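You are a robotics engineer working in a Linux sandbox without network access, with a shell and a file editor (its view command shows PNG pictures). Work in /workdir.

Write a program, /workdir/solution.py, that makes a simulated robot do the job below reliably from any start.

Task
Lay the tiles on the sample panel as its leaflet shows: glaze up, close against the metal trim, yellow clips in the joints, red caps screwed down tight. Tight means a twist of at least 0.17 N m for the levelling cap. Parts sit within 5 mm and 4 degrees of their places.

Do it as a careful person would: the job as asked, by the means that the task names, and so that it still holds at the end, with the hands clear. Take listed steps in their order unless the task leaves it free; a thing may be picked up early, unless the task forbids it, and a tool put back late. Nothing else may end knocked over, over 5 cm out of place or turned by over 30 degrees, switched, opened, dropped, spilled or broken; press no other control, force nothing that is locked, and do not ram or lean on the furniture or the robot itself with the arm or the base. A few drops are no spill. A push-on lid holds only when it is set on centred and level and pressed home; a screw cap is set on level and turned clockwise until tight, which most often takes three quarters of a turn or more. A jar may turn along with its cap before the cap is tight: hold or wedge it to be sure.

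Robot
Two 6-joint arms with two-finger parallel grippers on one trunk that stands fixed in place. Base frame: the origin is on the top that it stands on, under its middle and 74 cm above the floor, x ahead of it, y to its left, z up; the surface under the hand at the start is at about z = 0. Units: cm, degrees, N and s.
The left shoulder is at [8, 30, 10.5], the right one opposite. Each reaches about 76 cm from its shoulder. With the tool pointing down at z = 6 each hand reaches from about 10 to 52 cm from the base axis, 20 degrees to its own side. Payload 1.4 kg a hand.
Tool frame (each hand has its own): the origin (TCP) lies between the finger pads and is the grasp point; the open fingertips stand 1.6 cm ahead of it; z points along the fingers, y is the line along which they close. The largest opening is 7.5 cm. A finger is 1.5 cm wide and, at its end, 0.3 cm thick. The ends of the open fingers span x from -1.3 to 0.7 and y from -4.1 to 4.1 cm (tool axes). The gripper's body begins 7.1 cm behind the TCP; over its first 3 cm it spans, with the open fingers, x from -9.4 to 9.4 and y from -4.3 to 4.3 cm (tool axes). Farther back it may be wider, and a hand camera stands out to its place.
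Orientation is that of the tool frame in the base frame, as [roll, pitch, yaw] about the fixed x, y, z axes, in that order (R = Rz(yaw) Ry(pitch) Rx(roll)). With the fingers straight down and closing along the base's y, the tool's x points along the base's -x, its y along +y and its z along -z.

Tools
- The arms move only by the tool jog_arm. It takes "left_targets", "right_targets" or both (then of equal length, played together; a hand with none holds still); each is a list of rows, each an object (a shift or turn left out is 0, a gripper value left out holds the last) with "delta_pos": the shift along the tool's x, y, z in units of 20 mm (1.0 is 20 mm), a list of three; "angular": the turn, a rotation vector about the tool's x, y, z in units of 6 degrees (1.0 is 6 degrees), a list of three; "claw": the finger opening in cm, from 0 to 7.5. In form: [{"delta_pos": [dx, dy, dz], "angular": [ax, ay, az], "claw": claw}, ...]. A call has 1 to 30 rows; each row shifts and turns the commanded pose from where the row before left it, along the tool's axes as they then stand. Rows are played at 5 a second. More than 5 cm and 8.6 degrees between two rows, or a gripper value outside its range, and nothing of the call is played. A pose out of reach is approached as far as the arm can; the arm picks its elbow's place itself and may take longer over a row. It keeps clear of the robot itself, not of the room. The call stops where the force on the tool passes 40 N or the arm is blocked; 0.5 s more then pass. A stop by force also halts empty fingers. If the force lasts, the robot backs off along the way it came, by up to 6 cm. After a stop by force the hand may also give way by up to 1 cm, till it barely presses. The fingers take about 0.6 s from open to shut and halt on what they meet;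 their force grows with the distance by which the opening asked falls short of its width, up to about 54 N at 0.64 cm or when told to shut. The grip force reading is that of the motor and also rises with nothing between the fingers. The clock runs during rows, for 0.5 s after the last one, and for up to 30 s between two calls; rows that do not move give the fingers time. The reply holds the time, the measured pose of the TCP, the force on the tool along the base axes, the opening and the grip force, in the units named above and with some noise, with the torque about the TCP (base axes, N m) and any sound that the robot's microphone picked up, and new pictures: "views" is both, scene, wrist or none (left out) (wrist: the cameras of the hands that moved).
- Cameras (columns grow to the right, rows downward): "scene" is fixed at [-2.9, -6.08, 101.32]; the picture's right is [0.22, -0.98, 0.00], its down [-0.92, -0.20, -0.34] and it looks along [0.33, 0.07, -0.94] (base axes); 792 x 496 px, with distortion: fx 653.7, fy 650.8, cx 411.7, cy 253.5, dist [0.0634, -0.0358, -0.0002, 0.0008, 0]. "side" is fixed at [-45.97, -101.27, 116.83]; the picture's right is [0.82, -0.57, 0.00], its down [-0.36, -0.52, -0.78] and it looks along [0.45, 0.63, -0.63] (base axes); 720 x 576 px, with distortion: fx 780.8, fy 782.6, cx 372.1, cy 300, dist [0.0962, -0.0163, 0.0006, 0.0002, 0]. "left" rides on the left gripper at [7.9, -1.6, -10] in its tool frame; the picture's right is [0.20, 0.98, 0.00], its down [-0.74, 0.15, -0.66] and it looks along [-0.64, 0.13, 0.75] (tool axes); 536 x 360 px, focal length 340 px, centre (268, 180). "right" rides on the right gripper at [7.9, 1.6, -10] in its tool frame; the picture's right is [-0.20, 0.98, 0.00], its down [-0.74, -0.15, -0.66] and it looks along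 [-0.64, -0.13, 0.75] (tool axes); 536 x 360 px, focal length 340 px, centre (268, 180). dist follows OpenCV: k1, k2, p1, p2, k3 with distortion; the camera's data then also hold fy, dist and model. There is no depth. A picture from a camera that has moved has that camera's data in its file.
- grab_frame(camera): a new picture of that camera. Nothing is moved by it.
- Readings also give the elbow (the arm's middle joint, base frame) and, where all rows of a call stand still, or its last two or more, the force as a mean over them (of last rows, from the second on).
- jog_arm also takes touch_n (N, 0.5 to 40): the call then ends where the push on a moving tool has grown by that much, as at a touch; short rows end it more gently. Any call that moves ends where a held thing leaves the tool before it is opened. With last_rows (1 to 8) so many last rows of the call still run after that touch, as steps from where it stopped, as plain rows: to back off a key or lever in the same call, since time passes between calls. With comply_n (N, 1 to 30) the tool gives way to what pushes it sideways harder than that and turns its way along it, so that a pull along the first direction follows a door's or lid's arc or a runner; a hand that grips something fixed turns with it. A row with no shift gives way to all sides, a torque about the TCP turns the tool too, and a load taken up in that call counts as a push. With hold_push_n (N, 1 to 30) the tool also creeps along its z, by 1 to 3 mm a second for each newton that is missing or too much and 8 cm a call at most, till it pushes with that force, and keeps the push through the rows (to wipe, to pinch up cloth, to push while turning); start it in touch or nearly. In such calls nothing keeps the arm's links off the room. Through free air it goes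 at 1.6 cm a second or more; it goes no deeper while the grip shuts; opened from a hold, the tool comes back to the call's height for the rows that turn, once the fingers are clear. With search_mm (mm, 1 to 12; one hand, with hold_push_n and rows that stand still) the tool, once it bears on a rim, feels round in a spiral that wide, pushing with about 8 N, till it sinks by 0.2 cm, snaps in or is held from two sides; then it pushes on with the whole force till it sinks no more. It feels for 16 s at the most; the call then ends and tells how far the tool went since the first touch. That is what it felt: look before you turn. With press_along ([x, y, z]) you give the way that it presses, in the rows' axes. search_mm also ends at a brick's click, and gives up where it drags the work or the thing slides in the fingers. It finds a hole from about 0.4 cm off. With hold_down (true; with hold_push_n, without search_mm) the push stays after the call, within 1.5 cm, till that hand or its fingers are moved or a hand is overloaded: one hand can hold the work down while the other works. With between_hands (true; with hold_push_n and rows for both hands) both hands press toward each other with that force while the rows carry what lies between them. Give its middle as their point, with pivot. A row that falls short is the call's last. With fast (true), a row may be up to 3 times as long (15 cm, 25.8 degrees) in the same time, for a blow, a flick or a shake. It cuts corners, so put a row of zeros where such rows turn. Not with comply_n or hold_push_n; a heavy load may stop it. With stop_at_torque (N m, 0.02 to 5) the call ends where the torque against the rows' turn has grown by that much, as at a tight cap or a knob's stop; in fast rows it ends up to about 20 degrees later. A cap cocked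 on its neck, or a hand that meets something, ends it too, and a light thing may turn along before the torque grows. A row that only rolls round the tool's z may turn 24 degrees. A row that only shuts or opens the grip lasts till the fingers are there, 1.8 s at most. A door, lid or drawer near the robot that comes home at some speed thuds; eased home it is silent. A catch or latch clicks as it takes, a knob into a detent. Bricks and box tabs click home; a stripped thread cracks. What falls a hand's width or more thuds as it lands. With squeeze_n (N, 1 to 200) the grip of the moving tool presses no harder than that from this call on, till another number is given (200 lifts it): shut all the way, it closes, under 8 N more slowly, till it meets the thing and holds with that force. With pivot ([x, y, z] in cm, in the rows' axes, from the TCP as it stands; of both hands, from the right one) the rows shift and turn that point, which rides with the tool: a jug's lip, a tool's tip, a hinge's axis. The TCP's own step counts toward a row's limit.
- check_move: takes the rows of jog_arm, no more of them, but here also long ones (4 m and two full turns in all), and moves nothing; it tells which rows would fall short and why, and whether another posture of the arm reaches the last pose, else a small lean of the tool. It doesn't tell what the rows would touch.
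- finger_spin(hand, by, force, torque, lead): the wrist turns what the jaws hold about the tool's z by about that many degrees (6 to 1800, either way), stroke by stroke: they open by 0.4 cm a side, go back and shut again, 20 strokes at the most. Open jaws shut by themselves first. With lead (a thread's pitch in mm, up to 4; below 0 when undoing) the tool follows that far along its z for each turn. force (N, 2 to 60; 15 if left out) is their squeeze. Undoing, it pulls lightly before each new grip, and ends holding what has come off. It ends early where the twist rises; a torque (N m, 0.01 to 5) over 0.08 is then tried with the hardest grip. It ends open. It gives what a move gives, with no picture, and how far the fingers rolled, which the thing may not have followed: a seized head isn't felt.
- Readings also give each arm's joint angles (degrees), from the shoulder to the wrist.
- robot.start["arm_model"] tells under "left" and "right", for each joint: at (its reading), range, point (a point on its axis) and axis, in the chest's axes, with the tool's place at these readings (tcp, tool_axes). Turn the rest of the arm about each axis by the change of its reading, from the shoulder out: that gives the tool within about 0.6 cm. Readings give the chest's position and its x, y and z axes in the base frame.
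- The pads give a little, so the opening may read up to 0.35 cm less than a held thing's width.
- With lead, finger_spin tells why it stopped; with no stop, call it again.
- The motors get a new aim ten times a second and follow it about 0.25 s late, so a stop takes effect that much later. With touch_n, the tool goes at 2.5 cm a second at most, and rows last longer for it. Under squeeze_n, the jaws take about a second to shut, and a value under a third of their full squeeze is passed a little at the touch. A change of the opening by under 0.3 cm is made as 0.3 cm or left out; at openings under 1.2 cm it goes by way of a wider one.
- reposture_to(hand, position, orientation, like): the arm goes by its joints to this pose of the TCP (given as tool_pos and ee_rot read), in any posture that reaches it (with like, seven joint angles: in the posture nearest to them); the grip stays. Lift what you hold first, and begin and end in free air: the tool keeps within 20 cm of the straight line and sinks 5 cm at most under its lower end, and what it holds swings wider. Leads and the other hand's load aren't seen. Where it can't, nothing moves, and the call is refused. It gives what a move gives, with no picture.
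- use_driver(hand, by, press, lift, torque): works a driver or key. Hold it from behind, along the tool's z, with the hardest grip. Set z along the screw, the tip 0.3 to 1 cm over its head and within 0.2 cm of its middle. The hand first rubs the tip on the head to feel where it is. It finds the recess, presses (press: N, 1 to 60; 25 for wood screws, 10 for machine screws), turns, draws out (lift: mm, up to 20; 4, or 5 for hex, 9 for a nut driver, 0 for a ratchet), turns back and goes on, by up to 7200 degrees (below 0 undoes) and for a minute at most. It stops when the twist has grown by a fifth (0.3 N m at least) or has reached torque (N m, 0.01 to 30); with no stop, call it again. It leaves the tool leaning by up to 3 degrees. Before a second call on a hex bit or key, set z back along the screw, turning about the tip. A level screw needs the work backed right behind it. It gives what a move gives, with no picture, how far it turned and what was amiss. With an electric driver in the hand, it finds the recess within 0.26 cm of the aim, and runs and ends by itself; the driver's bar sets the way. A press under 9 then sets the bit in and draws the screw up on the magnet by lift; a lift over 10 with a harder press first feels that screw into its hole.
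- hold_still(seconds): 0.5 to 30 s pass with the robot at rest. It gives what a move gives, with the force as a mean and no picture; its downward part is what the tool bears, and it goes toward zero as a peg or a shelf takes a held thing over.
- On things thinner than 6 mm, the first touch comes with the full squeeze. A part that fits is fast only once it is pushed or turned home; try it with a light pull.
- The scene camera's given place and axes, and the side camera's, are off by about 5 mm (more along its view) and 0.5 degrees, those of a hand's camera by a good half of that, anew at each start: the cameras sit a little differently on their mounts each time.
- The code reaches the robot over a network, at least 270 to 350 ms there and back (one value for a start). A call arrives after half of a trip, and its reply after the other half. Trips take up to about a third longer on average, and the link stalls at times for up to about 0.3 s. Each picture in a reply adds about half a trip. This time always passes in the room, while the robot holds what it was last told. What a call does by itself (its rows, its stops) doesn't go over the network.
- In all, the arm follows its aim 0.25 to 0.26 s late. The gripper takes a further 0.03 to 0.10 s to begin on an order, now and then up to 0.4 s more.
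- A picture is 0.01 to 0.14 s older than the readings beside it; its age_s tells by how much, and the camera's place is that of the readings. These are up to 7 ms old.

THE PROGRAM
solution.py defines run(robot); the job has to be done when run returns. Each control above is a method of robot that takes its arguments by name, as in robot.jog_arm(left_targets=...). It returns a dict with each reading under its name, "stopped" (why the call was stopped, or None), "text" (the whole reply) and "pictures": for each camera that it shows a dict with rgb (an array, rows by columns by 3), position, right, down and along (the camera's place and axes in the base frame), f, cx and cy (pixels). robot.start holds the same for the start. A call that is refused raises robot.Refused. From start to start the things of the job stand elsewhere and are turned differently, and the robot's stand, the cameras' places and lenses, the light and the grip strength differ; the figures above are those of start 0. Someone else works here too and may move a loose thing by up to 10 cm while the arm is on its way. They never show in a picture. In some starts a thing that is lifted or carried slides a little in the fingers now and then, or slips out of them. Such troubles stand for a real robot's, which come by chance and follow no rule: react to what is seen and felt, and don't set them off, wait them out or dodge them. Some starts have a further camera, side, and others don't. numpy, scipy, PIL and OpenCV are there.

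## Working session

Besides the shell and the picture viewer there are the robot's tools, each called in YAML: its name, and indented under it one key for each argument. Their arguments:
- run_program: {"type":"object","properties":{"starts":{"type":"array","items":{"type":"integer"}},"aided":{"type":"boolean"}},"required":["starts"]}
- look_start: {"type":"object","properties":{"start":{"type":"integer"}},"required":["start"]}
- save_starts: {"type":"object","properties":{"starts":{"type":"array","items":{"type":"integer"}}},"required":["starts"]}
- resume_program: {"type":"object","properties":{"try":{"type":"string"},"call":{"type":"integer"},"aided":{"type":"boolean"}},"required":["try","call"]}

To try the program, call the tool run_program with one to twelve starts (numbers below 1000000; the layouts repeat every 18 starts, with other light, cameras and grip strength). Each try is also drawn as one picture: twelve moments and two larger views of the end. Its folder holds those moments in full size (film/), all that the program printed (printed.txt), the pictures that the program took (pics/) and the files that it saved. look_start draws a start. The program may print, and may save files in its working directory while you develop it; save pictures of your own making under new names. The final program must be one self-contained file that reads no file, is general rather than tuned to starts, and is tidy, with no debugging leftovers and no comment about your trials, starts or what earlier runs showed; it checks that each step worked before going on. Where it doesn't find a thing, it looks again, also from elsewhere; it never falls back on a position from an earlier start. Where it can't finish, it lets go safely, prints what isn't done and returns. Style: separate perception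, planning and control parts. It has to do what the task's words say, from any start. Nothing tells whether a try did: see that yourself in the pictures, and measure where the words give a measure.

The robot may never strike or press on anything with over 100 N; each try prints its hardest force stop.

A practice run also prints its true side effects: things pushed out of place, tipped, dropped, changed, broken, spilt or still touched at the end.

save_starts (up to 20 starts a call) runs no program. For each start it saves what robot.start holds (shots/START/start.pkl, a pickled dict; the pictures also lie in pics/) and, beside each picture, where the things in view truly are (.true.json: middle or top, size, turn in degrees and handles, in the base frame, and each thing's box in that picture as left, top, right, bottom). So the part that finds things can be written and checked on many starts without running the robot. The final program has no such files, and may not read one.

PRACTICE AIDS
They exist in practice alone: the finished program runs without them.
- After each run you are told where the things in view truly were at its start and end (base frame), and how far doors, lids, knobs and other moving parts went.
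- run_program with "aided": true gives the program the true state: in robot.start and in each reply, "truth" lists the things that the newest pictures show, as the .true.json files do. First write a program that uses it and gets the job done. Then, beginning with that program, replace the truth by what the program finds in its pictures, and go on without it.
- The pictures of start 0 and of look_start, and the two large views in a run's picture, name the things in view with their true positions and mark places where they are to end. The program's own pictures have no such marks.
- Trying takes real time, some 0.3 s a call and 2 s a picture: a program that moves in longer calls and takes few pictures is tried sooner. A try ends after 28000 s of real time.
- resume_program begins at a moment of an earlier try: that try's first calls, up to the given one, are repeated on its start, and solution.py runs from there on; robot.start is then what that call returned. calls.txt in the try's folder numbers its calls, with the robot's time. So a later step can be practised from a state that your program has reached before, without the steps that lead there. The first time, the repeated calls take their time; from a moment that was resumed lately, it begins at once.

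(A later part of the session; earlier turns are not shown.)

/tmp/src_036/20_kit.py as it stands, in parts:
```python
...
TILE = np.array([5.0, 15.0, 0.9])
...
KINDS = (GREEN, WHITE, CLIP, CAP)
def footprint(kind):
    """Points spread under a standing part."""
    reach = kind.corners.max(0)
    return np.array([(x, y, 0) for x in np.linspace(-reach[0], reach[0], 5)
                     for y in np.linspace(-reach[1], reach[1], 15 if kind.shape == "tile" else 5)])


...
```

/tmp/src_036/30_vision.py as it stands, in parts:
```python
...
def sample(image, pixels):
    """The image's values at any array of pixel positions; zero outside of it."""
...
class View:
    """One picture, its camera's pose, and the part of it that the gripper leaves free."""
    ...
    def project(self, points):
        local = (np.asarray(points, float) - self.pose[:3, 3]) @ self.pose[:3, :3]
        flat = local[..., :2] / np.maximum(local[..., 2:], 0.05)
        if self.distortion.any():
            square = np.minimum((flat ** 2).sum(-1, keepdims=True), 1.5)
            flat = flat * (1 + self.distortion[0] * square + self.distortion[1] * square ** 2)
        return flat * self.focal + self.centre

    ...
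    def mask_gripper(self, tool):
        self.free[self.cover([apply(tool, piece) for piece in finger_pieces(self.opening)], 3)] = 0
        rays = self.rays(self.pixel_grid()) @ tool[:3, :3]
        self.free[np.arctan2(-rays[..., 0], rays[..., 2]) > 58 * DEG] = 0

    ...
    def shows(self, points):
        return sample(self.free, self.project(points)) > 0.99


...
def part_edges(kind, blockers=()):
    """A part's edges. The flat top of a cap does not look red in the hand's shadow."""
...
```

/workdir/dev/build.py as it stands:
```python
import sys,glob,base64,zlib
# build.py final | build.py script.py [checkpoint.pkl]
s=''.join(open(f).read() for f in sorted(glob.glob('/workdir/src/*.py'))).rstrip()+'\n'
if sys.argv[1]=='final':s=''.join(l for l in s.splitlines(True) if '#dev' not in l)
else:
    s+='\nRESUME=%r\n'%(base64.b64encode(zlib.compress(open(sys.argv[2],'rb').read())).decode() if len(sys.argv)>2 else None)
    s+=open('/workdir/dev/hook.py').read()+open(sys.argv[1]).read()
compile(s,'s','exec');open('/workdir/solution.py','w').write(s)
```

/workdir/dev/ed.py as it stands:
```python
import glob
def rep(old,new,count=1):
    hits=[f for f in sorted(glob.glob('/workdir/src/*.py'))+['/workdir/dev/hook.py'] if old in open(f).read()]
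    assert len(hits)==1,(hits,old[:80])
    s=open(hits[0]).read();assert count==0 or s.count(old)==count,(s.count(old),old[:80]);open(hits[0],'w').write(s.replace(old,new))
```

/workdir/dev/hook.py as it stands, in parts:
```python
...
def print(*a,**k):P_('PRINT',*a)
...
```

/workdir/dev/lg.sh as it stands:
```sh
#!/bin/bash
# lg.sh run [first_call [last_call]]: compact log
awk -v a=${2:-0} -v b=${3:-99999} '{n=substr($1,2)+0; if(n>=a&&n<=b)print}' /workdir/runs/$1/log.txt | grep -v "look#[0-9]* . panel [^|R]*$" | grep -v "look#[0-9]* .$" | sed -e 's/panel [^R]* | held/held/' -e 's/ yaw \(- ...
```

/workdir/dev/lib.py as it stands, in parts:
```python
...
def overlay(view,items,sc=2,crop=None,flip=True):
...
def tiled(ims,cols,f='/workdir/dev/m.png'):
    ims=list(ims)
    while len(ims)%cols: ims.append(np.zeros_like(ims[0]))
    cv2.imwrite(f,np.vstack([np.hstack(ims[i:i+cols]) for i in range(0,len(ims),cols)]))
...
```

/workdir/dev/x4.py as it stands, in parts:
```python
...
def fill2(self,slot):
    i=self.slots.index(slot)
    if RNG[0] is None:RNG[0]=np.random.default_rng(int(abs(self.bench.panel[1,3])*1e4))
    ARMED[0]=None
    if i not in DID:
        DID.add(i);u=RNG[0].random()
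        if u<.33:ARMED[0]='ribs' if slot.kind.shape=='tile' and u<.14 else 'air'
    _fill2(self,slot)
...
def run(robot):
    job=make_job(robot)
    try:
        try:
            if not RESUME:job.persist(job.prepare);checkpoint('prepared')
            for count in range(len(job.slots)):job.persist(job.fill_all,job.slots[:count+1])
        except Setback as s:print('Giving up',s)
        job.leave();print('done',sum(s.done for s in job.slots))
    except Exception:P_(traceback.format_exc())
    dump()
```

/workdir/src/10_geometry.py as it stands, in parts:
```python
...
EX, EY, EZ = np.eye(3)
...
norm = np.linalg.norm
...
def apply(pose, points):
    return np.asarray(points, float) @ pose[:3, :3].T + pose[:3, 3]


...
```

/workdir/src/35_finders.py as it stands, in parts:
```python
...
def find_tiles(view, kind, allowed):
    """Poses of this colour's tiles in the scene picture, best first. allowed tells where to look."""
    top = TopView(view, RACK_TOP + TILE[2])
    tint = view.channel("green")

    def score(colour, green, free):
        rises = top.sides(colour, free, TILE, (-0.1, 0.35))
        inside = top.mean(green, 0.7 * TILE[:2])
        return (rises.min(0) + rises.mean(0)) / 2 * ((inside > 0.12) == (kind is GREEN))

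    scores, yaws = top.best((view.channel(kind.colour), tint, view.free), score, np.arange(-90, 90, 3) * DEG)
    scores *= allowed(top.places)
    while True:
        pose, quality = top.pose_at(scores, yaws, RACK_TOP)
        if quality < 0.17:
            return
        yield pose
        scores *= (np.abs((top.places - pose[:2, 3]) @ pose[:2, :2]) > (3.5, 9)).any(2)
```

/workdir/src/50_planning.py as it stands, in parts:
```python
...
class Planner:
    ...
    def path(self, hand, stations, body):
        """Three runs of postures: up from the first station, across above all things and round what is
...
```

```bash
cd /workdir; python - <<'EOF'
import sys
sys.path.insert(0,'/workdir/dev')
from ed import rep
rep("if quality < 0.17:\n            return\n        yield pose","if quality < 0.1:\n            return\n        yield pose")
s=open('/workdir/dev/x4.py').read()
s=s.replace("if u<.33:ARMED[0]='ribs' if slot.kind.shape=='tile' and u<.14 else 'air'","if u<.6 and slot.kind.shape=='tile':ARMED[0]='air'")
s=s.replace("range(len(job.slots))","range(10)")
open('/workdir/dev/x6.py','w').write(s)
EOF
python dev/build.py dev/x6.py
```

```text
(no output)
```

run_program:
  starts: [0,3,8,13,27,10,14,22]
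  aided: true

```text
start 0: the program ran to its end; ended at 771 s after 398 calls; force stops 0; side effects: none; picture: runs/038_start0/film.png
truly, at the start (base frame, cm): tile sample panel middle [38.5, 9.5, 2.7], turned -90.0 degrees; green brick tile middle [46.0, 37.0, 2.2], turned -90.0 degrees; white brick tile middle [46.0, -18.0, 2.2], turned -90.0 degrees; white brick tile middle [37.8, -18.0, 2.2], turned -90.0 degrees; green brick tile middle [37.8, 37.0, 2.2], turned -90.0 degrees; green brick tile middle [29.6, 37.0, 2.2], turned -90.0 degrees; white brick tile middle [29.6, -18.0, 2.2], turned -90.0 degrees; levelling clip middle [19.6, 35.0, 2.9], turned 61.0 degrees; levelling clip middle [23.0, 27.5, 2.9], turned -90.0 degrees; levelling clip middle [24.2, 22.5, 2.9], turned -28.0 degrees; levelling clip middle [17.9, 17.9, 2.5], turned 113.0 degrees; levelling cap middle [18.3, 5.3, 2.1], turned -112.0 degrees; levelling cap middle [18.7, -2.3, 2.2], turned -138.0 degrees; levelling cap middle [23.0, -8.5, 2.4], turned -90.0 degrees; levelling cap middle [11.9, -15.2, 1.5], turned 164.0 degrees; tile sample kit board middle [34.5, 9.5, 0.9], turned -90.0 degrees
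truly, at the end (base frame, cm): tile sample panel middle [38.5, 9.5, 2.7], turned -90.0 degrees; green brick tile middle [44.6, 17.2, 3.9], turned -90.0 degrees; white brick tile middle [44.6, 1.8, 3.9], turned -90.0 degrees; white brick tile middle [34.0, 2.0, 3.9], turned -90.0 degrees; green brick tile middle [39.4, 2.1, 3.9], turned -90.0 degrees; green brick tile middle [33.8, 17.2, 3.9], turned -90.0 degrees; white brick tile middle [39.4, 17.2, 3.9], turned -89.0 degrees; levelling clip middle [42.0, 4.9, 5.1], turned -90.0 degrees; levelling clip middle [36.7, -1.2, 5.1], turned -90.0 degrees; levelling clip middle [42.0, 20.2, 5.1], turned -89.0 degrees; levelling clip middle [36.8, 14.1, 5.1], turned 91.0 degrees; levelling cap middle [18.3, 5.3, 2.1], turned -111.0 degrees; levelling cap middle [18.7, -2.3, 2.2], turned -138.0 degrees; levelling cap middle [23.0, -8.5, 2.4], turned -90.0 degrees; levelling cap middle [11.9, -15.2, 1.5], turned 164.0 degrees; wax tin middle [23.0, 73.5, 1.0], turned -90.0 degrees
[398 771] PRINT done 10

start 3: the program ran to its end; ended at 951 s after 485 calls; force stops 0; side effects: none; picture: runs/038_start3/film.png
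truly, at the start (base frame, cm): tile sample panel middle [38.5, 9.5, 2.7], turned -90.0 degrees; green brick tile middle [46.0, 37.0, 2.2], turned -90.0 degrees; white brick tile middle [46.0, -18.0, 2.2], turned -90.0 degrees; white brick tile middle [37.8, -18.0, 2.2], turned -90.0 degrees; green brick tile middle [37.8, 37.0, 2.2], turned -90.0 degrees; green brick tile middle [29.6, 37.0, 2.2], turned -90.0 degrees; white brick tile middle [29.6, -18.0, 2.2], turned -90.0 degrees; levelling clip middle [17.3, 38.7, 2.0], turned 64.0 degrees; levelling clip middle [23.1, 33.3, 2.9], turned 113.0 degrees; levelling clip middle [12.4, 12.6, 2.0], turned -143.0 degrees; levelling clip middle [24.4, 19.6, 2.9], turned -164.0 degrees; levelling cap middle [21.4, 5.8, 2.4], turned 149.0 degrees; levelling cap middle [23.0, -1.5, 2.4], turned -90.0 degrees; levelling cap middle [20.7, -7.8, 2.4], turned 35.0 degrees; levelling cap middle [9.7, -6.2, 1.5], turned 56.0 degrees; tile sample kit board middle [34.5, 9.5, 0.9], turned -90.0 degrees
truly, at the end (base frame, cm): tile sample panel middle [38.5, 9.5, 2.7], turned -90.0 degrees; green brick tile middle [44.6, 17.2, 3.9], turned -90.0 degrees; white brick tile middle [44.6, 1.9, 3.9], turned -90.0 degrees; white brick tile middle [34.0, 2.2, 3.9], turned -90.0 degrees; green brick tile middle [39.4, 2.0, 3.9], turned -89.0 degrees; green brick tile middle [34.0, 17.2, 3.9], turned -90.0 degrees; white brick tile middle [39.4, 17.2, 3.9], turned -89.0 degrees; levelling clip middle [36.8, 14.1, 5.1], turned -90.0 degrees; levelling clip middle [42.0, 20.2, 5.1], turned 91.0 degrees; levelling clip middle [36.7, -1.2, 5.1], turned -89.0 degrees; levelling clip middle [42.0, 4.9, 5.1], turned 90.0 degrees; levelling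 cap middle [21.4, 5.8, 2.4], turned 149.0 degrees; levelling cap middle [23.0, -1.5, 2.4], turned -90.0 degrees; levelling cap middle [20.7, -7.8, 2.4], turned 35.0 degrees; levelling cap middle [9.7, -6.2, 1.5], turned 56.0 degrees; brown mailer right inner wall middle [10.3, 80.9, 0.2], turned to 0.0 degrees (shut 90.0, open 0.0)
truly, parts that move: brown mailer right inner wall turns from 90 (shut) to 0 (open) degrees: 0 at the start, 0 to 0 on the way, 0 at the end
[485 951] PRINT done 10

start 8: the program ran to its end; ended at 940 s after 475 calls; force stops 0; side effects: none; picture: runs/038_start8/film.png
truly, at the start (base frame, cm): tile sample panel middle [38.5, -0.5, 2.7], turned -90.0 degrees; green brick tile middle [46.0, 27.0, 2.2], turned -90.0 degrees; white brick tile middle [46.0, -28.0, 2.2], turned -90.0 degrees; white brick tile middle [37.8, -28.0, 2.2], turned -90.0 degrees; green brick tile middle [37.8, 27.0, 2.2], turned -90.0 degrees; green brick tile middle [29.6, 27.0, 2.2], turned -90.0 degrees; white brick tile middle [29.6, -28.0, 2.2], turned -90.0 degrees; levelling clip middle [13.6, 21.8, 2.0], turned 143.0 degrees; levelling clip middle [24.4, 13.9, 2.9], turned 31.0 degrees; levelling clip middle [14.4, 11.5, 2.0], turned -116.0 degrees; levelling clip middle [13.1, -1.5, 2.0], turned -34.0 degrees; levelling cap middle [20.3, -4.2, 2.4], turned -171.0 degrees; levelling cap middle [20.4, -12.7, 2.4], turned -40.0 degrees; levelling cap middle [20.1, -24.7, 2.4], turned 38.0 degrees; levelling cap middle [23.0, -35.8, 2.4], turned 150.0 degrees; tile sample kit board middle [34.5, -0.5, 0.9], turned -90.0 degrees
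truly, at the end (base frame, cm): tile sample panel middle [38.5, -0.5, 2.7], turned -90.0 degrees; green brick tile middle [44.6, 7.2, 3.9], turned -90.0 degrees; white brick tile middle [44.6, -8.0, 3.9], turned -90.0 degrees; white brick tile middle [39.4, 7.2, 3.9], turned -89.0 degrees; green brick tile middle [33.9, 7.2, 3.9], turned -90.0 degrees; green brick tile middle [39.4, -8.0, 3.9], turned -89.0 degrees; white brick tile middle [34.1, -8.1, 3.9], turned -90.0 degrees; levelling clip middle [36.8, -11.2, 5.1], turned 91.0 degrees; levelling clip middle [36.8, 4.1, 5.1], turned -90.0 degrees; levelling clip middle [42.0, -5.2, 5.1], turned -90.0 degrees; levelling clip middle [42.0, 10.2, 5.1], turned -89.0 degrees; levelling cap middle [20.3, -4.2, 2.4], turned -171.0 degrees; levelling cap middle [20.4, -12.7, 2.4], turned -40.0 degrees; levelling cap middle [20.1, -24.7, 2.4], turned 38.0 degrees; levelling cap middle [23.0, -35.8, 2.4], turned 150.0 degrees; wax tin middle [23.0, 63.5, 1.0], turned -90.0 degrees
[475 940] PRINT done 10

start 13: the program ran to its end; ended at 806 s after 419 calls; force stops 0; side effects: none; picture: runs/038_start13/film.png
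truly, at the start (base frame, cm): tile sample panel middle [38.5, 19.5, 2.7], turned -90.0 degrees; green brick tile middle [46.0, 47.0, 2.2], turned -90.0 degrees; white brick tile middle [46.0, -8.0, 2.2], turned -90.0 degrees; white brick tile middle [37.8, -8.0, 2.2], turned -90.0 degrees; green brick tile middle [37.8, 47.0, 2.2], turned -90.0 degrees; green brick tile middle [29.6, 47.0, 2.2], turned -90.0 degrees; white brick tile middle [29.6, -8.0, 2.2], turned -90.0 degrees; levelling clip middle [21.7, 47.8, 2.9], turned 6.0 degrees; levelling clip middle [23.0, 42.1, 2.9], turned 43.0 degrees; levelling clip middle [23.0, 36.0, 2.9], turned 176.0 degrees; levelling clip middle [25.3, 25.8, 2.9], turned -18.0 degrees; levelling cap middle [23.0, 17.6, 2.4], turned 151.0 degrees; levelling cap middle [20.0, 9.0, 2.4], turned 171.0 degrees; levelling cap middle [13.9, 4.9, 1.5], turned 118.0 degrees; levelling cap middle [8.0, -6.6, 1.5], turned 152.0 degrees; wax tin middle [23.0, 83.5, 1.0], turned -90.0 degrees
truly, at the end (base frame, cm): tile sample panel middle [38.5, 19.5, 2.7], turned -90.0 degrees; green brick tile middle [39.4, 12.0, 3.9], turned -89.0 degrees; white brick tile middle [44.6, 12.2, 3.9], turned -90.0 degrees; white brick tile middle [39.4, 27.2, 3.9], turned -89.0 degrees; green brick tile middle [33.9, 27.2, 3.9], turned -90.0 degrees; green brick tile middle [44.6, 27.2, 3.9], turned -90.0 degrees; white brick tile middle [34.1, 12.1, 3.9], turned -90.0 degrees; levelling clip middle [36.8, 8.8, 5.1], turned -90.0 degrees; levelling clip middle [41.9, 14.9, 5.1], turned -89.0 degrees; levelling clip middle [36.8, 24.1, 5.1], turned 90.0 degrees; levelling clip middle [42.0, 30.1, 5.1], turned -90.0 degrees; levelling cap middle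 [23.0, 17.6, 2.4], turned 151.0 degrees; levelling cap middle [20.0, 9.0, 2.4], turned 171.0 degrees; levelling cap middle [13.9, 4.9, 1.5], turned 118.0 degrees; levelling cap middle [8.0, -6.6, 1.5], turned 152.0 degrees; wax tin middle [23.0, 83.5, 1.0], turned -90.0 degrees
[419 806] PRINT done 10

start 27: the program ran to its end; ended at 820 s after 422 calls; force stops 0; side effects: none; picture: runs/038_start27/film.png
truly, at the start (base frame, cm): tile sample panel middle [38.5, 9.5, 2.7], turned -90.0 degrees; green brick tile middle [46.0, 37.0, 2.2], turned -90.0 degrees; white brick tile middle [46.0, -18.0, 2.2], turned -90.0 degrees; white brick tile middle [37.8, -18.0, 2.2], turned -90.0 degrees; green brick tile middle [37.8, 37.0, 2.2], turned -90.0 degrees; green brick tile middle [29.6, 37.0, 2.2], turned -90.0 degrees; white brick tile middle [29.6, -18.0, 2.2], turned -90.0 degrees; levelling clip middle [20.2, 35.3, 2.9], turned 102.0 degrees; levelling clip middle [17.2, 26.7, 2.3], turned -68.0 degrees; levelling clip middle [18.1, 20.4, 2.5], turned -94.0 degrees; levelling clip middle [16.0, 13.2, 0.9], turned 170.0 degrees; levelling cap middle [23.0, 5.5, 2.4], turned -90.0 degrees; levelling cap middle [19.6, -1.9, 2.4], turned 50.0 degrees; levelling cap middle [21.7, -9.2, 2.4], turned 126.0 degrees; levelling cap middle [20.2, -16.3, 2.4], turned 107.0 degrees; tile sample kit board middle [34.5, 9.5, 0.9], turned -90.0 degrees
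truly, at the end (base frame, cm): tile sample panel middle [38.5, 9.5, 2.7], turned -90.0 degrees; green brick tile middle [44.6, 17.2, 3.9], turned -90.0 degrees; white brick tile middle [44.6, 1.9, 3.9], turned -90.0 degrees; white brick tile middle [34.1, 2.0, 3.9], turned -90.0 degrees; green brick tile middle [39.4, 2.1, 3.9], turned -89.0 degrees; green brick tile middle [34.2, 17.2, 3.9], turned -90.0 degrees; white brick tile middle [39.4, 17.1, 3.9], turned -89.0 degrees; levelling clip middle [42.0, 20.2, 5.1], turned -89.0 degrees; levelling clip middle [36.8, 14.1, 5.1], turned 91.0 degrees; levelling clip middle [42.0, 4.9, 5.1], turned -90.0 degrees; levelling clip middle [36.7, -1.1, 5.1], turned 90.0 degrees; levelling cap middle [23.0, 5.5, 2.4], turned -90.0 degrees; levelling cap middle [19.6, -1.9, 2.4], turned 50.0 degrees; levelling cap middle [21.7, -9.2, 2.4], turned 126.0 degrees; levelling cap middle [20.2, -16.3, 2.4], turned 107.0 degrees; wax tin middle [23.0, 73.5, 1.0], turned -90.0 degrees
[422 819] PRINT done 10

start 10: the program ran to its end; ended at 308 s after 126 calls; force stops 0; side effects: none; picture: runs/038_start10/film.png
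truly, at the start (base frame, cm): tile sample panel middle [38.5, 4.5, 2.7], turned -90.0 degrees; green brick tile middle [46.0, 32.0, 2.2], turned -90.0 degrees; white brick tile middle [46.0, -23.0, 2.2], turned -90.0 degrees; white brick tile middle [37.8, -23.0, 2.2], turned -90.0 degrees; green brick tile middle [37.8, 32.0, 2.2], turned -90.0 degrees; green brick tile middle [29.6, 32.0, 2.2], turned -90.0 degrees; white brick tile middle [29.6, -23.0, 2.2], turned -90.0 degrees; levelling clip middle [22.4, 32.9, 2.9], turned 25.0 degrees; levelling clip middle [23.0, 22.5, 2.9], turned -90.0 degrees; levelling clip middle [24.6, 12.2, 2.9], turned 4.0 degrees; levelling clip middle [18.0, 8.4, 2.5], turned 103.0 degrees; levelling cap middle [24.7, 2.8, 2.4], turned -137.0 degrees; levelling cap middle [10.8, 2.0, 1.5], turned 105.0 degrees; levelling cap middle [23.9, -9.9, 2.4], turned -153.0 degrees; levelling cap middle [13.5, -9.5, 1.5], turned -127.0 degrees; tile sample kit board middle [34.5, 4.5, 0.9], turned -90.0 degrees
truly, at the end (base frame, cm): tile sample panel middle [38.5, 4.5, 2.7], turned -90.0 degrees; green brick tile middle [44.6, 12.2, 3.9], turned -90.0 degrees; white brick tile middle [42.0, -19.9, 2.7], turned -83.0 degrees; white brick tile middle [37.8, -23.0, 2.2], turned -90.0 degrees; green brick tile middle [37.8, 32.0, 2.2], turned -90.0 degrees; green brick tile middle [29.6, 32.0, 2.2], turned -90.0 degrees; white brick tile middle [29.6, -23.0, 2.2], turned -90.0 degrees; levelling clip middle [22.4, 32.9, 2.9], turned 25.0 degrees; levelling clip middle [23.0, 22.5, 2.9], turned -90.0 degrees; levelling clip middle [24.6, 12.2, 2.9], turned 4.0 degrees; levelling clip middle [18.0, 8.4, 2.5], turned 102.0 degrees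; levelling cap middle [24.7, 2.8, 2.4], turned -137.0 degrees; levelling cap middle [10.8, 2.0, 1.5], turned 105.0 degrees; levelling cap middle [23.9, -9.9, 2.4], turned -153.0 degrees; levelling cap middle [13.5, -9.5, 1.5], turned -127.0 degrees; wax tin middle [23.0, 68.5, 1.0], turned -90.0 degrees
[126 308] PRINT done 1

start 14: the program ran to its end; ended at 1071 s after 505 calls; force stops 0; side effects: none; picture: runs/038_start14/film.png
truly, at the start (base frame, cm): tile sample panel middle [38.7, 12.0, 2.7], turned -90.0 degrees; green brick tile middle [46.1, 39.5, 2.2], turned -90.0 degrees; white brick tile middle [46.3, -15.5, 2.2], turned -90.0 degrees; white brick tile middle [38.1, -15.5, 2.2], turned -90.0 degrees; green brick tile middle [37.9, 39.5, 2.2], turned -90.0 degrees; green brick tile middle [29.7, 39.5, 2.2], turned -90.0 degrees; white brick tile middle [29.9, -15.5, 2.2], turned -90.0 degrees; levelling clip middle [18.6, 39.8, 2.6], turned -135.0 degrees; levelling clip middle [22.6, 27.1, 2.9], turned 127.0 degrees; levelling clip middle [13.3, 19.0, 2.0], turned -156.0 degrees; levelling clip middle [19.8, 16.1, 2.9], turned -149.0 degrees; levelling cap middle [24.2, 6.0, 2.4], turned 121.0 degrees; levelling cap middle [8.2, 6.0, 1.5], turned -31.0 degrees; levelling cap middle [23.3, -6.0, 2.4], turned -90.0 degrees; levelling cap middle [22.5, -20.8, 2.4], turned -55.0 degrees; tile sample kit board middle [34.7, 12.0, 0.9], turned -90.0 degrees
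truly, at the end (base frame, cm): tile sample panel middle [38.7, 12.0, 2.7], turned -90.0 degrees; green brick tile middle [44.8, 19.8, 3.9], turned -90.0 degrees; white brick tile middle [44.8, 4.6, 3.9], turned -90.0 degrees; white brick tile middle [34.4, 4.7, 3.9], turned -90.0 degrees; green brick tile middle [39.6, 4.7, 3.9], turned 92.0 degrees; green brick tile middle [34.0, 19.7, 3.9], turned -90.0 degrees; white brick tile middle [39.6, 19.7, 3.9], turned -89.0 degrees; levelling clip middle [37.1, 1.4, 5.1], turned 90.0 degrees; levelling clip middle [42.1, 22.8, 5.1], turned 91.0 degrees; levelling clip middle [37.1, 16.6, 5.1], turned 91.0 degrees; levelling clip middle [42.2, 7.4, 5.1], turned 91.0 degrees; levelling cap middle [24.2, 6.0, 2.4], turned 121.0 degrees; levelling cap middle [8.2, 6.0, 1.5], turned -31.0 degrees; levelling cap middle [23.3, -6.0, 2.4], turned -90.0 degrees; levelling cap middle [22.5, -20.8, 2.4], turned -55.0 degrees; wax tin middle [23.0, 73.5, 1.0], turned -90.0 degrees
[505 1071] PRINT done 10

start 22: the program ran to its end; ended at 942 s after 489 calls; force stops 0; side effects: none; picture: runs/038_start22/film.png
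truly, at the start (base frame, cm): tile sample panel middle [38.5, 9.5, 2.7], turned -90.0 degrees; green brick tile middle [46.0, 37.0, 2.2], turned -90.0 degrees; white brick tile middle [46.0, -18.0, 2.2], turned -90.0 degrees; white brick tile middle [37.8, -18.0, 2.2], turned -90.0 degrees; green brick tile middle [37.8, 37.0, 2.2], turned -90.0 degrees; green brick tile middle [29.6, 37.0, 2.2], turned -90.0 degrees; white brick tile middle [29.6, -18.0, 2.2], turned -90.0 degrees; levelling clip middle [22.0, 37.3, 2.9], turned -85.0 degrees; levelling clip middle [18.1, 24.9, 2.6], turned -119.0 degrees; levelling clip middle [13.2, 16.4, 2.0], turned 173.0 degrees; levelling clip middle [23.0, 15.5, 2.9], turned -90.0 degrees; levelling cap middle [18.7, 3.9, 2.2], turned 112.0 degrees; levelling cap middle [8.3, 6.2, 1.5], turned 72.0 degrees; levelling cap middle [15.1, -4.9, 1.5], turned -100.0 degrees; levelling cap middle [7.6, -9.3, 1.5], turned -78.0 degrees; tile sample kit board middle [34.5, 9.5, 0.9], turned -90.0 degrees
truly, at the end (base frame, cm): tile sample panel middle [38.5, 9.5, 2.7], turned -90.0 degrees; green brick tile middle [44.6, 17.2, 3.9], turned -90.0 degrees; white brick tile middle [44.6, 2.1, 3.9], turned -90.0 degrees; white brick tile middle [34.1, 1.8, 3.9], turned -89.0 degrees; green brick tile middle [39.4, 2.1, 3.9], turned -90.0 degrees; green brick tile middle [34.1, 17.2, 3.9], turned -90.0 degrees; white brick tile middle [39.4, 17.2, 3.9], turned -89.0 degrees; levelling clip middle [36.8, -1.2, 5.1], turned 91.0 degrees; levelling clip middle [36.8, 14.1, 5.1], turned -89.0 degrees; levelling clip middle [42.0, 20.2, 5.1], turned 90.0 degrees; levelling clip middle [42.0, 4.9, 5.1], turned -90.0 degrees; levelling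 cap middle [18.7, 3.9, 2.2], turned 112.0 degrees; levelling cap middle [8.3, 6.2, 1.5], turned 72.0 degrees; levelling cap middle [15.1, -4.9, 1.5], turned -100.0 degrees; levelling cap middle [7.6, -9.3, 1.5], turned -78.0 degrees; brown mailer right inner wall middle [10.3, 80.9, 0.2], turned to 0.0 degrees (shut 90.0, open 0.0)
truly, parts that move: brown mailer right inner wall turns from 90 (shut) to 0 (open) degrees: 0 at the start, 0 to 0 on the way, 0 at the end
[489 942] PRINT done 10
```

```bash
cd /workdir; grep -c TESTDROP runs/038_*/log.txt | tr '\n' ' '; echo; W=200 dev/lg.sh 038_start10 52 130 | head -70
```

```text
runs/038_start0/log.txt:2 runs/038_start10/log.txt:1 runs/038_start13/log.txt:4 runs/038_start14/log.txt:5 runs/038_start22/log.txt:4 runs/038_start27/log.txt:3 runs/038_start3/log.txt:2 runs/038_start8/log.txt:5 
[53 118] look#13 r panel 22/31 REJ corr [0.03 0. 0.03 -0.06 -0.03 0.05]
[53 118] measure white tile True 88/88 d [0.34 -0.2 -0.04 0.03 0.02 0.09] est-true [0.13 0.16 -0.09] true [-1.1 -42.8 2.2] -90 tilt 0
[58 125] look#14 r | held 64/64 d [-0.05 0.01 -0.05 0.26 0.1 0.17] est-true [0.13 0.19 -0.11] true [-1.1 -42.7 2.2] -90
[60 128] look#15 r | held 63/63 d [-0. 0.02 -0.04 0.16 0.34 0.08] est-true [0.09 0.16 -0.07] true [-1.4 -42.7 3.6] yaw -90 tilt 1
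[60 128] TESTDROP white tile 8 15
[61 131] PRINT Setback: the right arm stopped: test: the held thing left the tool.
[61 131] relax lag [0. 0. 0. 0. 0. 0.] F [-2.0, -0.8, -1.6] load at [-4.87 -33.11 6.88]
[66 140] scan gr?(38,32,1.7) gr?(30,32,1.7) wh?(29,-23,1.7) cl?(24,12,0.9) cl?(18,9,-0.0) cl?(23,23,0.9) cl?(22,33,0.9) ca?(24,3,0.9) ca?(24,-10,0.9) ca?(11,2,-0.0) ca?(13,-9,-0.0) wh?(42,-20,1.7) wh?
[68 148] measure white tile False 61/105 d [0.91 -0.64 -0.02 -3.54 -1.79 -6.99] est-true [1.21 -0.63 -0.57] true [-5.2 -39.7 2.7] yaw -84 tilt 13 tilt 4
[70 151] measure white tile True 96/100 d [-0.04 0.11 0.15 1.76 10.24 -1.24] est-true [0.33 0.08 -0.4] true [-5.2 -39.7 2.7] yaw -84 tilt 13 tilt 10
[73 161] measure white tile False 51/112 d [1.63 0.38 -0.28 10.48 1.63 1.43] est-true [7.52 44.75 -0.84] true [-5.2 -39.7 2.7] yaw -84 tilt 13 tilt 11
[75 165] measure white tile False 59/108 d [0.37 0.41 -0.67 0.19 0.07 6.1] est-true [6.24 44.87 -1.22] true [-5.2 -39.7 2.7] yaw -84 tilt 13 tilt 0
[77 169] measure white tile False 42/93 d [-1.35 1.58 -0.26 12.77 3.99 1.49] est-true [4.56 45.94 -0.82] true [-5.2 -39.7 2.7] yaw -84 tilt 13 tilt 13
[78 176] take white tile right [42.09 -19.52 1.85] lean 16 w 5.0
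[80 182] look#21 r panel 48/78 REJ corr [0.01 -0.02 -0.04 -0.05 0.04 -0.04]
[80 182] measure white tile True 95/95 d [-0.35 0.07 0.34 -1.77 1.98 -0.78] est-true [-0.07 0.16 -0.07] true [-5.2 -39.7 2.7] yaw -84 tilt 13 tilt 12
[80 182] PRINT Setback: a pose is out of the right arm's reach.
[80 182] relax lag [-0.07 0.16 -0.13 0.22 0.16 0.46] F [-0.5, 0.2, 0.4] load at [-4.17 -40.88 5.48]
[85 193] scan gr?(38,32,1.7) gr?(30,32,1.7) wh?(29,-23,1.7) cl?(24,12,0.9) cl?(18,9,-0.0) cl?(23,23,0.9) cl?(22,33,0.9) ca?(24,3,0.9) ca?(24,-10,0.9) ca?(11,2,-0.0) ca?(13,-9,-0.0) wh(42,-19,2.2) wh?(
[87 200] measure white tile False 51/86 d [0.26 -0.15 -0.31 11.42 -2.61 4.97] est-true [6.13 44.21 -0.87] true [-5.2 -39.7 2.7] yaw -84 tilt 13 tilt 12
[89 207] look#23 l panel 26/40 REJ corr [-0.05 0.02 -0.1 0.04 0.04 -0.13]
[89 207] measure white tile True 60/100 d [-1.44 0.88 -0.41 10.63 -0.85 5.94] est-true [4.45 45.26 -0.97] true [-5.2 -39.7 2.7] yaw -84 tilt 13 tilt 11
[89 207] PRINT Setback: a white tile lies where no hand can take it.
[89 207] relax lag [-0. -0.03 -0.06 -0.03 -0.03 -0.23] F [-0.2, 1.3, -0.3] load at [0.52 4.45 7.97]
[94 220] scan gr?(37,32,2.3) gr?(30,32,1.7) wh?(29,-23,1.7) cl?(24,12,0.9) cl?(18,9,-0.0) cl?(23,23,0.9) cl?(22,33,0.9) ca?(24,3,0.9) ca?(24,-10,0.9) ca?(11,2,-0.0) ca?(13,-9,-0.0) wh?(42,-20,1.7) wh(
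[96 228] measure white tile True 97/101 d [0.11 -0.02 0.15 -2.22 9.95 -4.06] est-true [0.39 -0.03 -0.41] true [-5.2 -39.7 2.7] yaw -84 tilt 13 tilt 10
[96 228] PRINT Setback: a white tile lies where no hand can take it.
[96 228] relax lag [0.05 0.13 -0.22 -0.13 0.33 0.2] F [-0.9, -1.3, -0.3] load at [-7.6 -38.4 7.58]
[101 239] scan gr?(38,32,1.7) gr?(30,32,1.7) wh?(29,-23,1.7) cl?(24,12,0.9) cl?(18,9,-0.0) cl?(23,23,0.9) cl?(22,33,0.9) ca?(24,3,0.9) ca?(24,-10,0.9) ca?(11,2,-0.0) ca?(13,-9,-0.0) wh(42,-20,1.9) wh?
[101 239] take white tile right [36.68 -22.79 3.06] lean 8 w 5.0
[103 250] measure white tile False 48/82 d [0.78 0.25 -1.39 0. 0.03 7.56] est-true [-0.38 0.18 -0.07] true [-9.3 -42.8 2.2] -90 tilt 0
[103 250] PRINT Setback: the white tile is not where it was.
[103 250] relax lag [0.07 0.08 -0.19 0.15 0.08 0.44] F [-0.2, -0.6, 0.3] load at [-10.57 -43.45 6.85]
[108 259] scan gr?(38,32,1.7) gr?(30,32,1.7) wh?(29,-22,1.7) cl?(24,12,0.9) cl?(18,9,-0.0) cl?(23,23,0.9) cl?(22,33,0.9) ca?(24,3,0.9) ca?(24,-10,0.9) ca?(11,2,-0.0) ca?(13,-9,-0.0) wh(42,-20,1.9) wh?
[108 259] take white tile right [36.68 -22.79 3.06] lean 16 w 5.0
[110 269] look#26 r panel 25/34 REJ corr [0. -0. -0. -0. 0. -0.]
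[110 269] measure white tile True 53/85 d [0.77 0.33 -1.41 -0.02 0.05 6.67] est-true [-0.39 0.26 -0.09] true [-9.3 -42.8 2.2] -90 tilt 0
[112 272] measure white tile True 62/91 d [-0.02 -0.17 0.06 0.06 -0.02 -0.44] est-true [-0.41 0.08 -0.03] true [-9.3 -42.8 2.2] -90 tilt 0
[114 276] PRINT Setback: the right hand is held up.
[114 276] relax lag [-0.73 0.29 -1.49 0.01 2.3 0.42] F [-1.1, -1.6, 7.7] load at [-9.34 -42.87 3.12]
[119 286] scan gr?(38,32,1.7) gr?(30,32,1.7) wh?(29,-23,1.7) cl?(24,12,0.9) cl?(18,9,-0.0) cl?(23,23,0.9) cl?(22,33,0.9) ca?(24,3,0.9) ca?(24,-10,0.9) ca?(11,2,-0.0) ca?(13,-9,-0.0) wh(42,-20,1.9) wh(
[119 286] take white tile right [42.24 -19.64 1.85] lean 24 w 5.0
[121 297] look#28 r panel 91/153 REJ corr [0. -0. -0. -0. 0. -0.]
[121 297] measure white tile True 94/94 d [-0.4 0.3 0.26 2.31 1.88 2.62] est-true [-0.1 0.25 -0.15] true [-5.1 -39.7 2.7] yaw -83 tilt 13 tilt 12
[121 297] PRINT Setback: a pose is out of the right arm's reach.
[121 297] relax lag [-0.07 0.03 -0.38 0.1 0.48 0.27] F [-1.1, 0.4, -0.5] load at [-4.07 -40.99 5.93]
[126 308] scan gr?(38,32,1.7) gr?(30,32,1.7) wh?(29,-23,1.7) cl?(24,12,0.9) cl?(18,9,-0.0) cl?(23,23,0.9) cl?(22,33,0.9) ca?(24,3,0.9) ca?(24,-10,0.9) ca?(11,2,-0.0) ca?(13,-9,-0.0) wh(42,-19,2.1) wh(
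[126 308] PRINT Setback: a white tile lies where no hand can take it.
[126 308] PRINT Giving up a step fails again and again
[126 308] PRINT done 1
```

```bash
cd /workdir; ls runs/038_start10/pics | grep png | sed -n 18,50p | tr '\n' ' '; cat > dev/t_v.py <<'EOF'
from lib import *
import sys
# t_v.py run look# ... : draws the parts' outlines after each look
run=sys.argv[1];S=pickle.load(open(f'../runs/{run}/shots.pkl','rb'));ims=[]
for i in map(int,sys.argv[2:]):
    s=S[i];v=View(s['reply']['pictures'][s['hand']],s['opening']);v.pose=s['mount'];v.mask_gripper(np.eye(4));v.pose=s['tool']@s['mount']
    K={k.name:k for k in KINDS}
    ims.append(overlay(v,[(part_edges(K[n]),p) for n,p,sure,sl,h in s['after'] if 'tile' in n and sure],sc=1.1))
tiled(ims,3,'/tmp/m.png')
EOF
cd dev; python t_v.py 038_start10 21 23 26
```

```text
065_left.png 069_right.png 076_right.png 078_right.png 086_scene.png 088_right.png 091_right.png 095_left.png 097_left.png 100_left.png 104_right.png 110_scene.png 112_left.png 115_left.png 121_scene.png 123_right.png 129_scene.png 131_right.png 137_scene.png 139_right.png 141_right.png 149_scene.png 151_right.png 157_scene.png 
```

View /tmp/m.png

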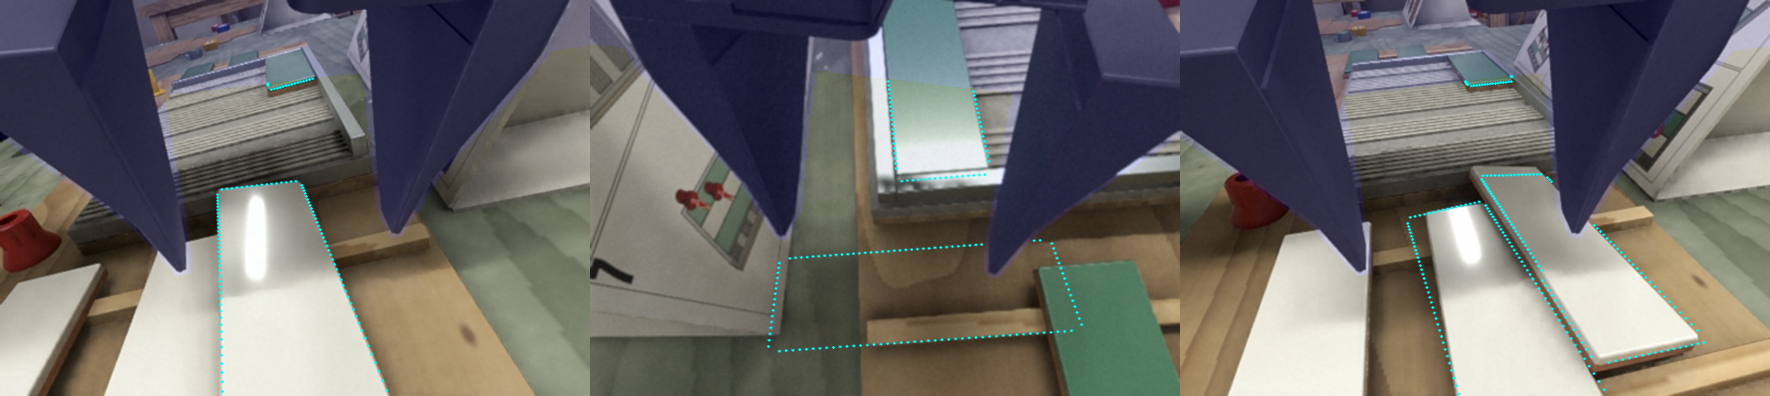

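```bash
cd /workdir/dev; cat > t_gl.py <<'EOF'
from lib import *
import re
K={k.name:k for k in KINDS};R={'green tile':[],'white tile':[]}
for d in sorted(glob.glob('../runs/03[478]_*')):
    S=pickle.load(open(d+'/shots.pkl','rb'))
    for i,s in enumerate(S):
        if s['after'] is s['parts'] or s['load']:continue
        for (n,p,sure,sl,h),(n0,p0,*_) in zip(s['after'],s['parts']):
            if 'tile' in n and n==n0 and not sl and sure and not np.allclose(p,p0):
                v=View(s['reply']['pictures'][s['hand']],s['opening']);v.pose=s['mount'];v.mask_gripper(np.eye(4));v.pose=s['tool']@s['mount']
                P=apply(p,0.8*footprint(K[n])+TILE[2]*EZ);P=P[v.shows(P)];L=sample(v.log,v.project(P))
                R[n].append((d[-12:],i,len(P),np.percentile(L[:,1]-L[:,0],[25,50,75]),np.percentile(L[:,2]-L[:,0],[25,50,75])))
for n,r in R.items():
    print(n,len(r))
    A=np.array([np.r_[x[2],x[3],x[4]] for x in r]);print(np.percentile(A,[0,2,10,50,90,98,100],axis=0))
    for x in sorted(r,key=lambda x:x[4][0])[:4]+sorted(r,key=lambda x:x[3][1])[:3]+sorted(r,key=lambda x:-x[3][1])[:2]:print(x)
EOF
python t_gl.py
```

```text
Traceback (most recent call last):
  File "/workdir/dev/t_gl.py", line 7, in <module>
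    if s['after'] is s['parts'] or s['load']:continue
       ~^^^^^^^^^
KeyError: 'after'
```

```bash
cd /workdir/dev; sed -i "s/if s\['after'\] is s\['parts'\] or s\['load'\]:continue/if 'after' not in s or s['after'] is s['parts'] or s['load']:continue/" t_gl.py; python t_gl.py
```

```text
green tile 145
[[34.   -0.11  0.03  0.08 -0.46 -0.15 -0.13]
 [59.   -0.02  0.07  0.16 -0.17 -0.13 -0.07]
 [63.    0.04  0.15  0.24 -0.14 -0.06 -0.04]
 [68.    0.16  0.27  0.33 -0.01  0.02  0.05]
 [74.    0.31  0.36  0.4   0.09  0.13  0.15]
 [75.    0.37  0.39  0.41  0.13  0.16  0.18]
 [75.    0.38  0.41  0.42  0.16  0.2   0.21]]
('/037_start27', 53, 72, array([-0.08,  0.14,  0.22]), array([-0.46,  0.01,  0.05]))
('/037_start27', 56, 75, array([-0.11,  0.21,  0.34]), array([-0.46,  0.03,  0.12]))
('/037_start27', 51, 75, array([0.03, 0.21, 0.3 ]), array([-0.19, -0.02,  0.11]))
('/037_start22', 55, 69, array([-0.02,  0.03,  0.08]), array([-0.17, -0.15, -0.13]))
('/037_start22', 55, 69, array([-0.02,  0.03,  0.08]), array([-0.17, -0.15, -0.13]))
('/038_start22', 67, 70, array([-0.03,  0.04,  0.09]), array([-0.16, -0.14, -0.11]))
('/037_start14', 46, 72, array([0.01, 0.06, 0.1 ]), array([-0.15, -0.13, -0.11]))
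('s/034_start2', 62, 74, array([0.37, 0.41, 0.42]), array([0.15, 0.2 , 0.21]))
('/038_start27', 74, 64, array([0.38, 0.4 , 0.42]), array([0.15, 0.17, 0.18]))
white tile 122
[[59.   -0.18 -0.16 -0.1  -0.46 -0.44 -0.27]
 [61.42 -0.12 -0.11 -0.09 -0.3  -0.28 -0.23]
 [64.   -0.11 -0.09 -0.07 -0.26 -0.24 -0.19]
 [70.5  -0.07 -0.05 -0.01 -0.2  -0.15 -0.1 ]
 [74.   -0.01 -0.    0.   -0.07 -0.04 -0.01]
 [75.   -0.01  0.01  0.01 -0.04 -0.    0.  ]
 [75.   -0.    0.01  0.03 -0.03 -0.    0.04]]
('/038_start10', 23, 72, array([-0.18, -0.16,  0.02]), array([-0.46, -0.44, -0.16]))
('/038_start22', 53, 68, array([-0.12, -0.12, -0.09]), array([-0.31, -0.3 , -0.23]))
('/038_start14', 49, 73, array([-0.11, -0.09, -0.02]), array([-0.3 , -0.26, -0.09]))
('/038_start14', 111, 64, array([-0.11, -0.1 , -0.1 ]), array([-0.3 , -0.29, -0.27]))
('/038_start10', 23, 72, array([-0.18, -0.16,  0.02]), array([-0.46, -0.44, -0.16]))
('s/038_start0', 20, 72, array([-0.13, -0.12, -0.09]), array([-0.27, -0.26, -0.19]))
('/038_start22', 53, 68, array([-0.12, -0.12, -0.09]), array([-0.31, -0.3 , -0.23]))
('/038_start27', 37, 72, array([-0.01,  0.01,  0.03]), array([-0.06, -0.01,  0.04]))
('/037_start27', 41, 74, array([-0.02,  0.01,  0.01]), array([-0.09, -0.01, -0.  ]))
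```

```bash
cd /workdir; cat runs/02[6-9]_*/log.txt runs/03[0-8]_*/log.txt 2>/dev/null | grep "measure .* tile" | grep est-true | python -c "
import sys,re,numpy as np
G=[];B=[]
for l in sys.stdin:
    m=re.search(r'tile (True|False) (\d+)/(\d+) d .*est-true \[([^\]]*)\] true \[([^\]]*)\]',l)
    if not m:continue
    e=np.array(m[4].split(),float);s=int(m[2])/max(1,int(m[3]));t=np.array(m[5].split(),float)
    laid=abs(t[0]+2.55)<.2 and abs(t[1]+7.6)<.2
    (G if np.linalg.norm(e[:2])<0.9 and abs(e[2])<.55 and not laid else B).append(s)
b=np.arange(.3,1.06,.05);print(b[:-1].round(2));print(np.histogram(G,b)[0]);print(np.histogram(B,b)[0])
"; grep -h "measure .* tile" runs/03[3-8]_*/log.txt | awk '{split($7,a,"/"); if(a[1]/a[2]<0.8 && $6=="True")print}' | cut -c1-170 | grep -v "2.[56] -7.6"
```

```text
[0.3  0.35 0.4  0.45 0.5  0.55 0.6  0.65 0.7  0.75 0.8  0.85 0.9  0.95
 1.  ]
[  0   0   0   0   2   2   2   1   1   1   1  10  13  48 396]
[3 2 1 5 7 9 2 8 3 6 3 6 6 9 1]
[332 689] measure green tile True 64/84 d [-1.06 0.33 0.57 -2.66 -4.17 -2.13] est-true [-0.49 0.71 -0.8] true [-13.2 -4.1 6.1] yaw 131 tilt 13 tilt 12
[172 350] measure white tile True 69/109 d [0.11 0.46 -0.11 9.99 -4.01 6.12] est-true [-0.15 0.43 0.06] true [-10.9 -32.7 3.7] yaw -90 tilt 5 tilt 11
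[89 207] measure white tile True 60/100 d [-1.44 0.88 -0.41 10.63 -0.85 5.94] est-true [4.45 45.26 -0.97] true [-5.2 -39.7 2.7] yaw -84 tilt 13 tilt 11
[110 269] measure white tile True 53/85 d [0.77 0.33 -1.41 -0.02 0.05 6.67] est-true [-0.39 0.26 -0.09] true [-9.3 -42.8 2.2] yaw -90 tilt 0 tilt 0
[112 272] measure white tile True 62/91 d [-0.02 -0.17 0.06 0.06 -0.02 -0.44] est-true [-0.41 0.08 -0.03] true [-9.3 -42.8 2.2] yaw -90 tilt 0 tilt 0
[272 582] measure green tile True 63/91 d [-0.4 -0.28 0.02 0.05 -0.04 0.06] est-true [-0.08 -3.04 -0.43] true [-12.8 11.9 2.6] yaw -90 tilt 11 tilt 0
[289 623] measure green tile True 85/114 d [-0.62 1.11 0.42 0.5 8.19 -1.98] est-true [-0.07 0.72 -0.14] true [-13.5 12.1 2.7] yaw -94 tilt 12 tilt 8
[291 626] measure green tile True 65/85 d [-0.07 -0.48 0.16 0.56 2.86 0.51] est-true [-0.12 0.23 0.02] true [-13.5 12.1 2.7] yaw -94 tilt 12 tilt 11
[33 82] measure green tile True 82/108 d [0.16 -0.54 -0.45 3.81 6.76 3.97] est-true [0.55 -0.06 -1.01] true [-5. 9.6 2.7] yaw -90 tilt 12 tilt 8
```

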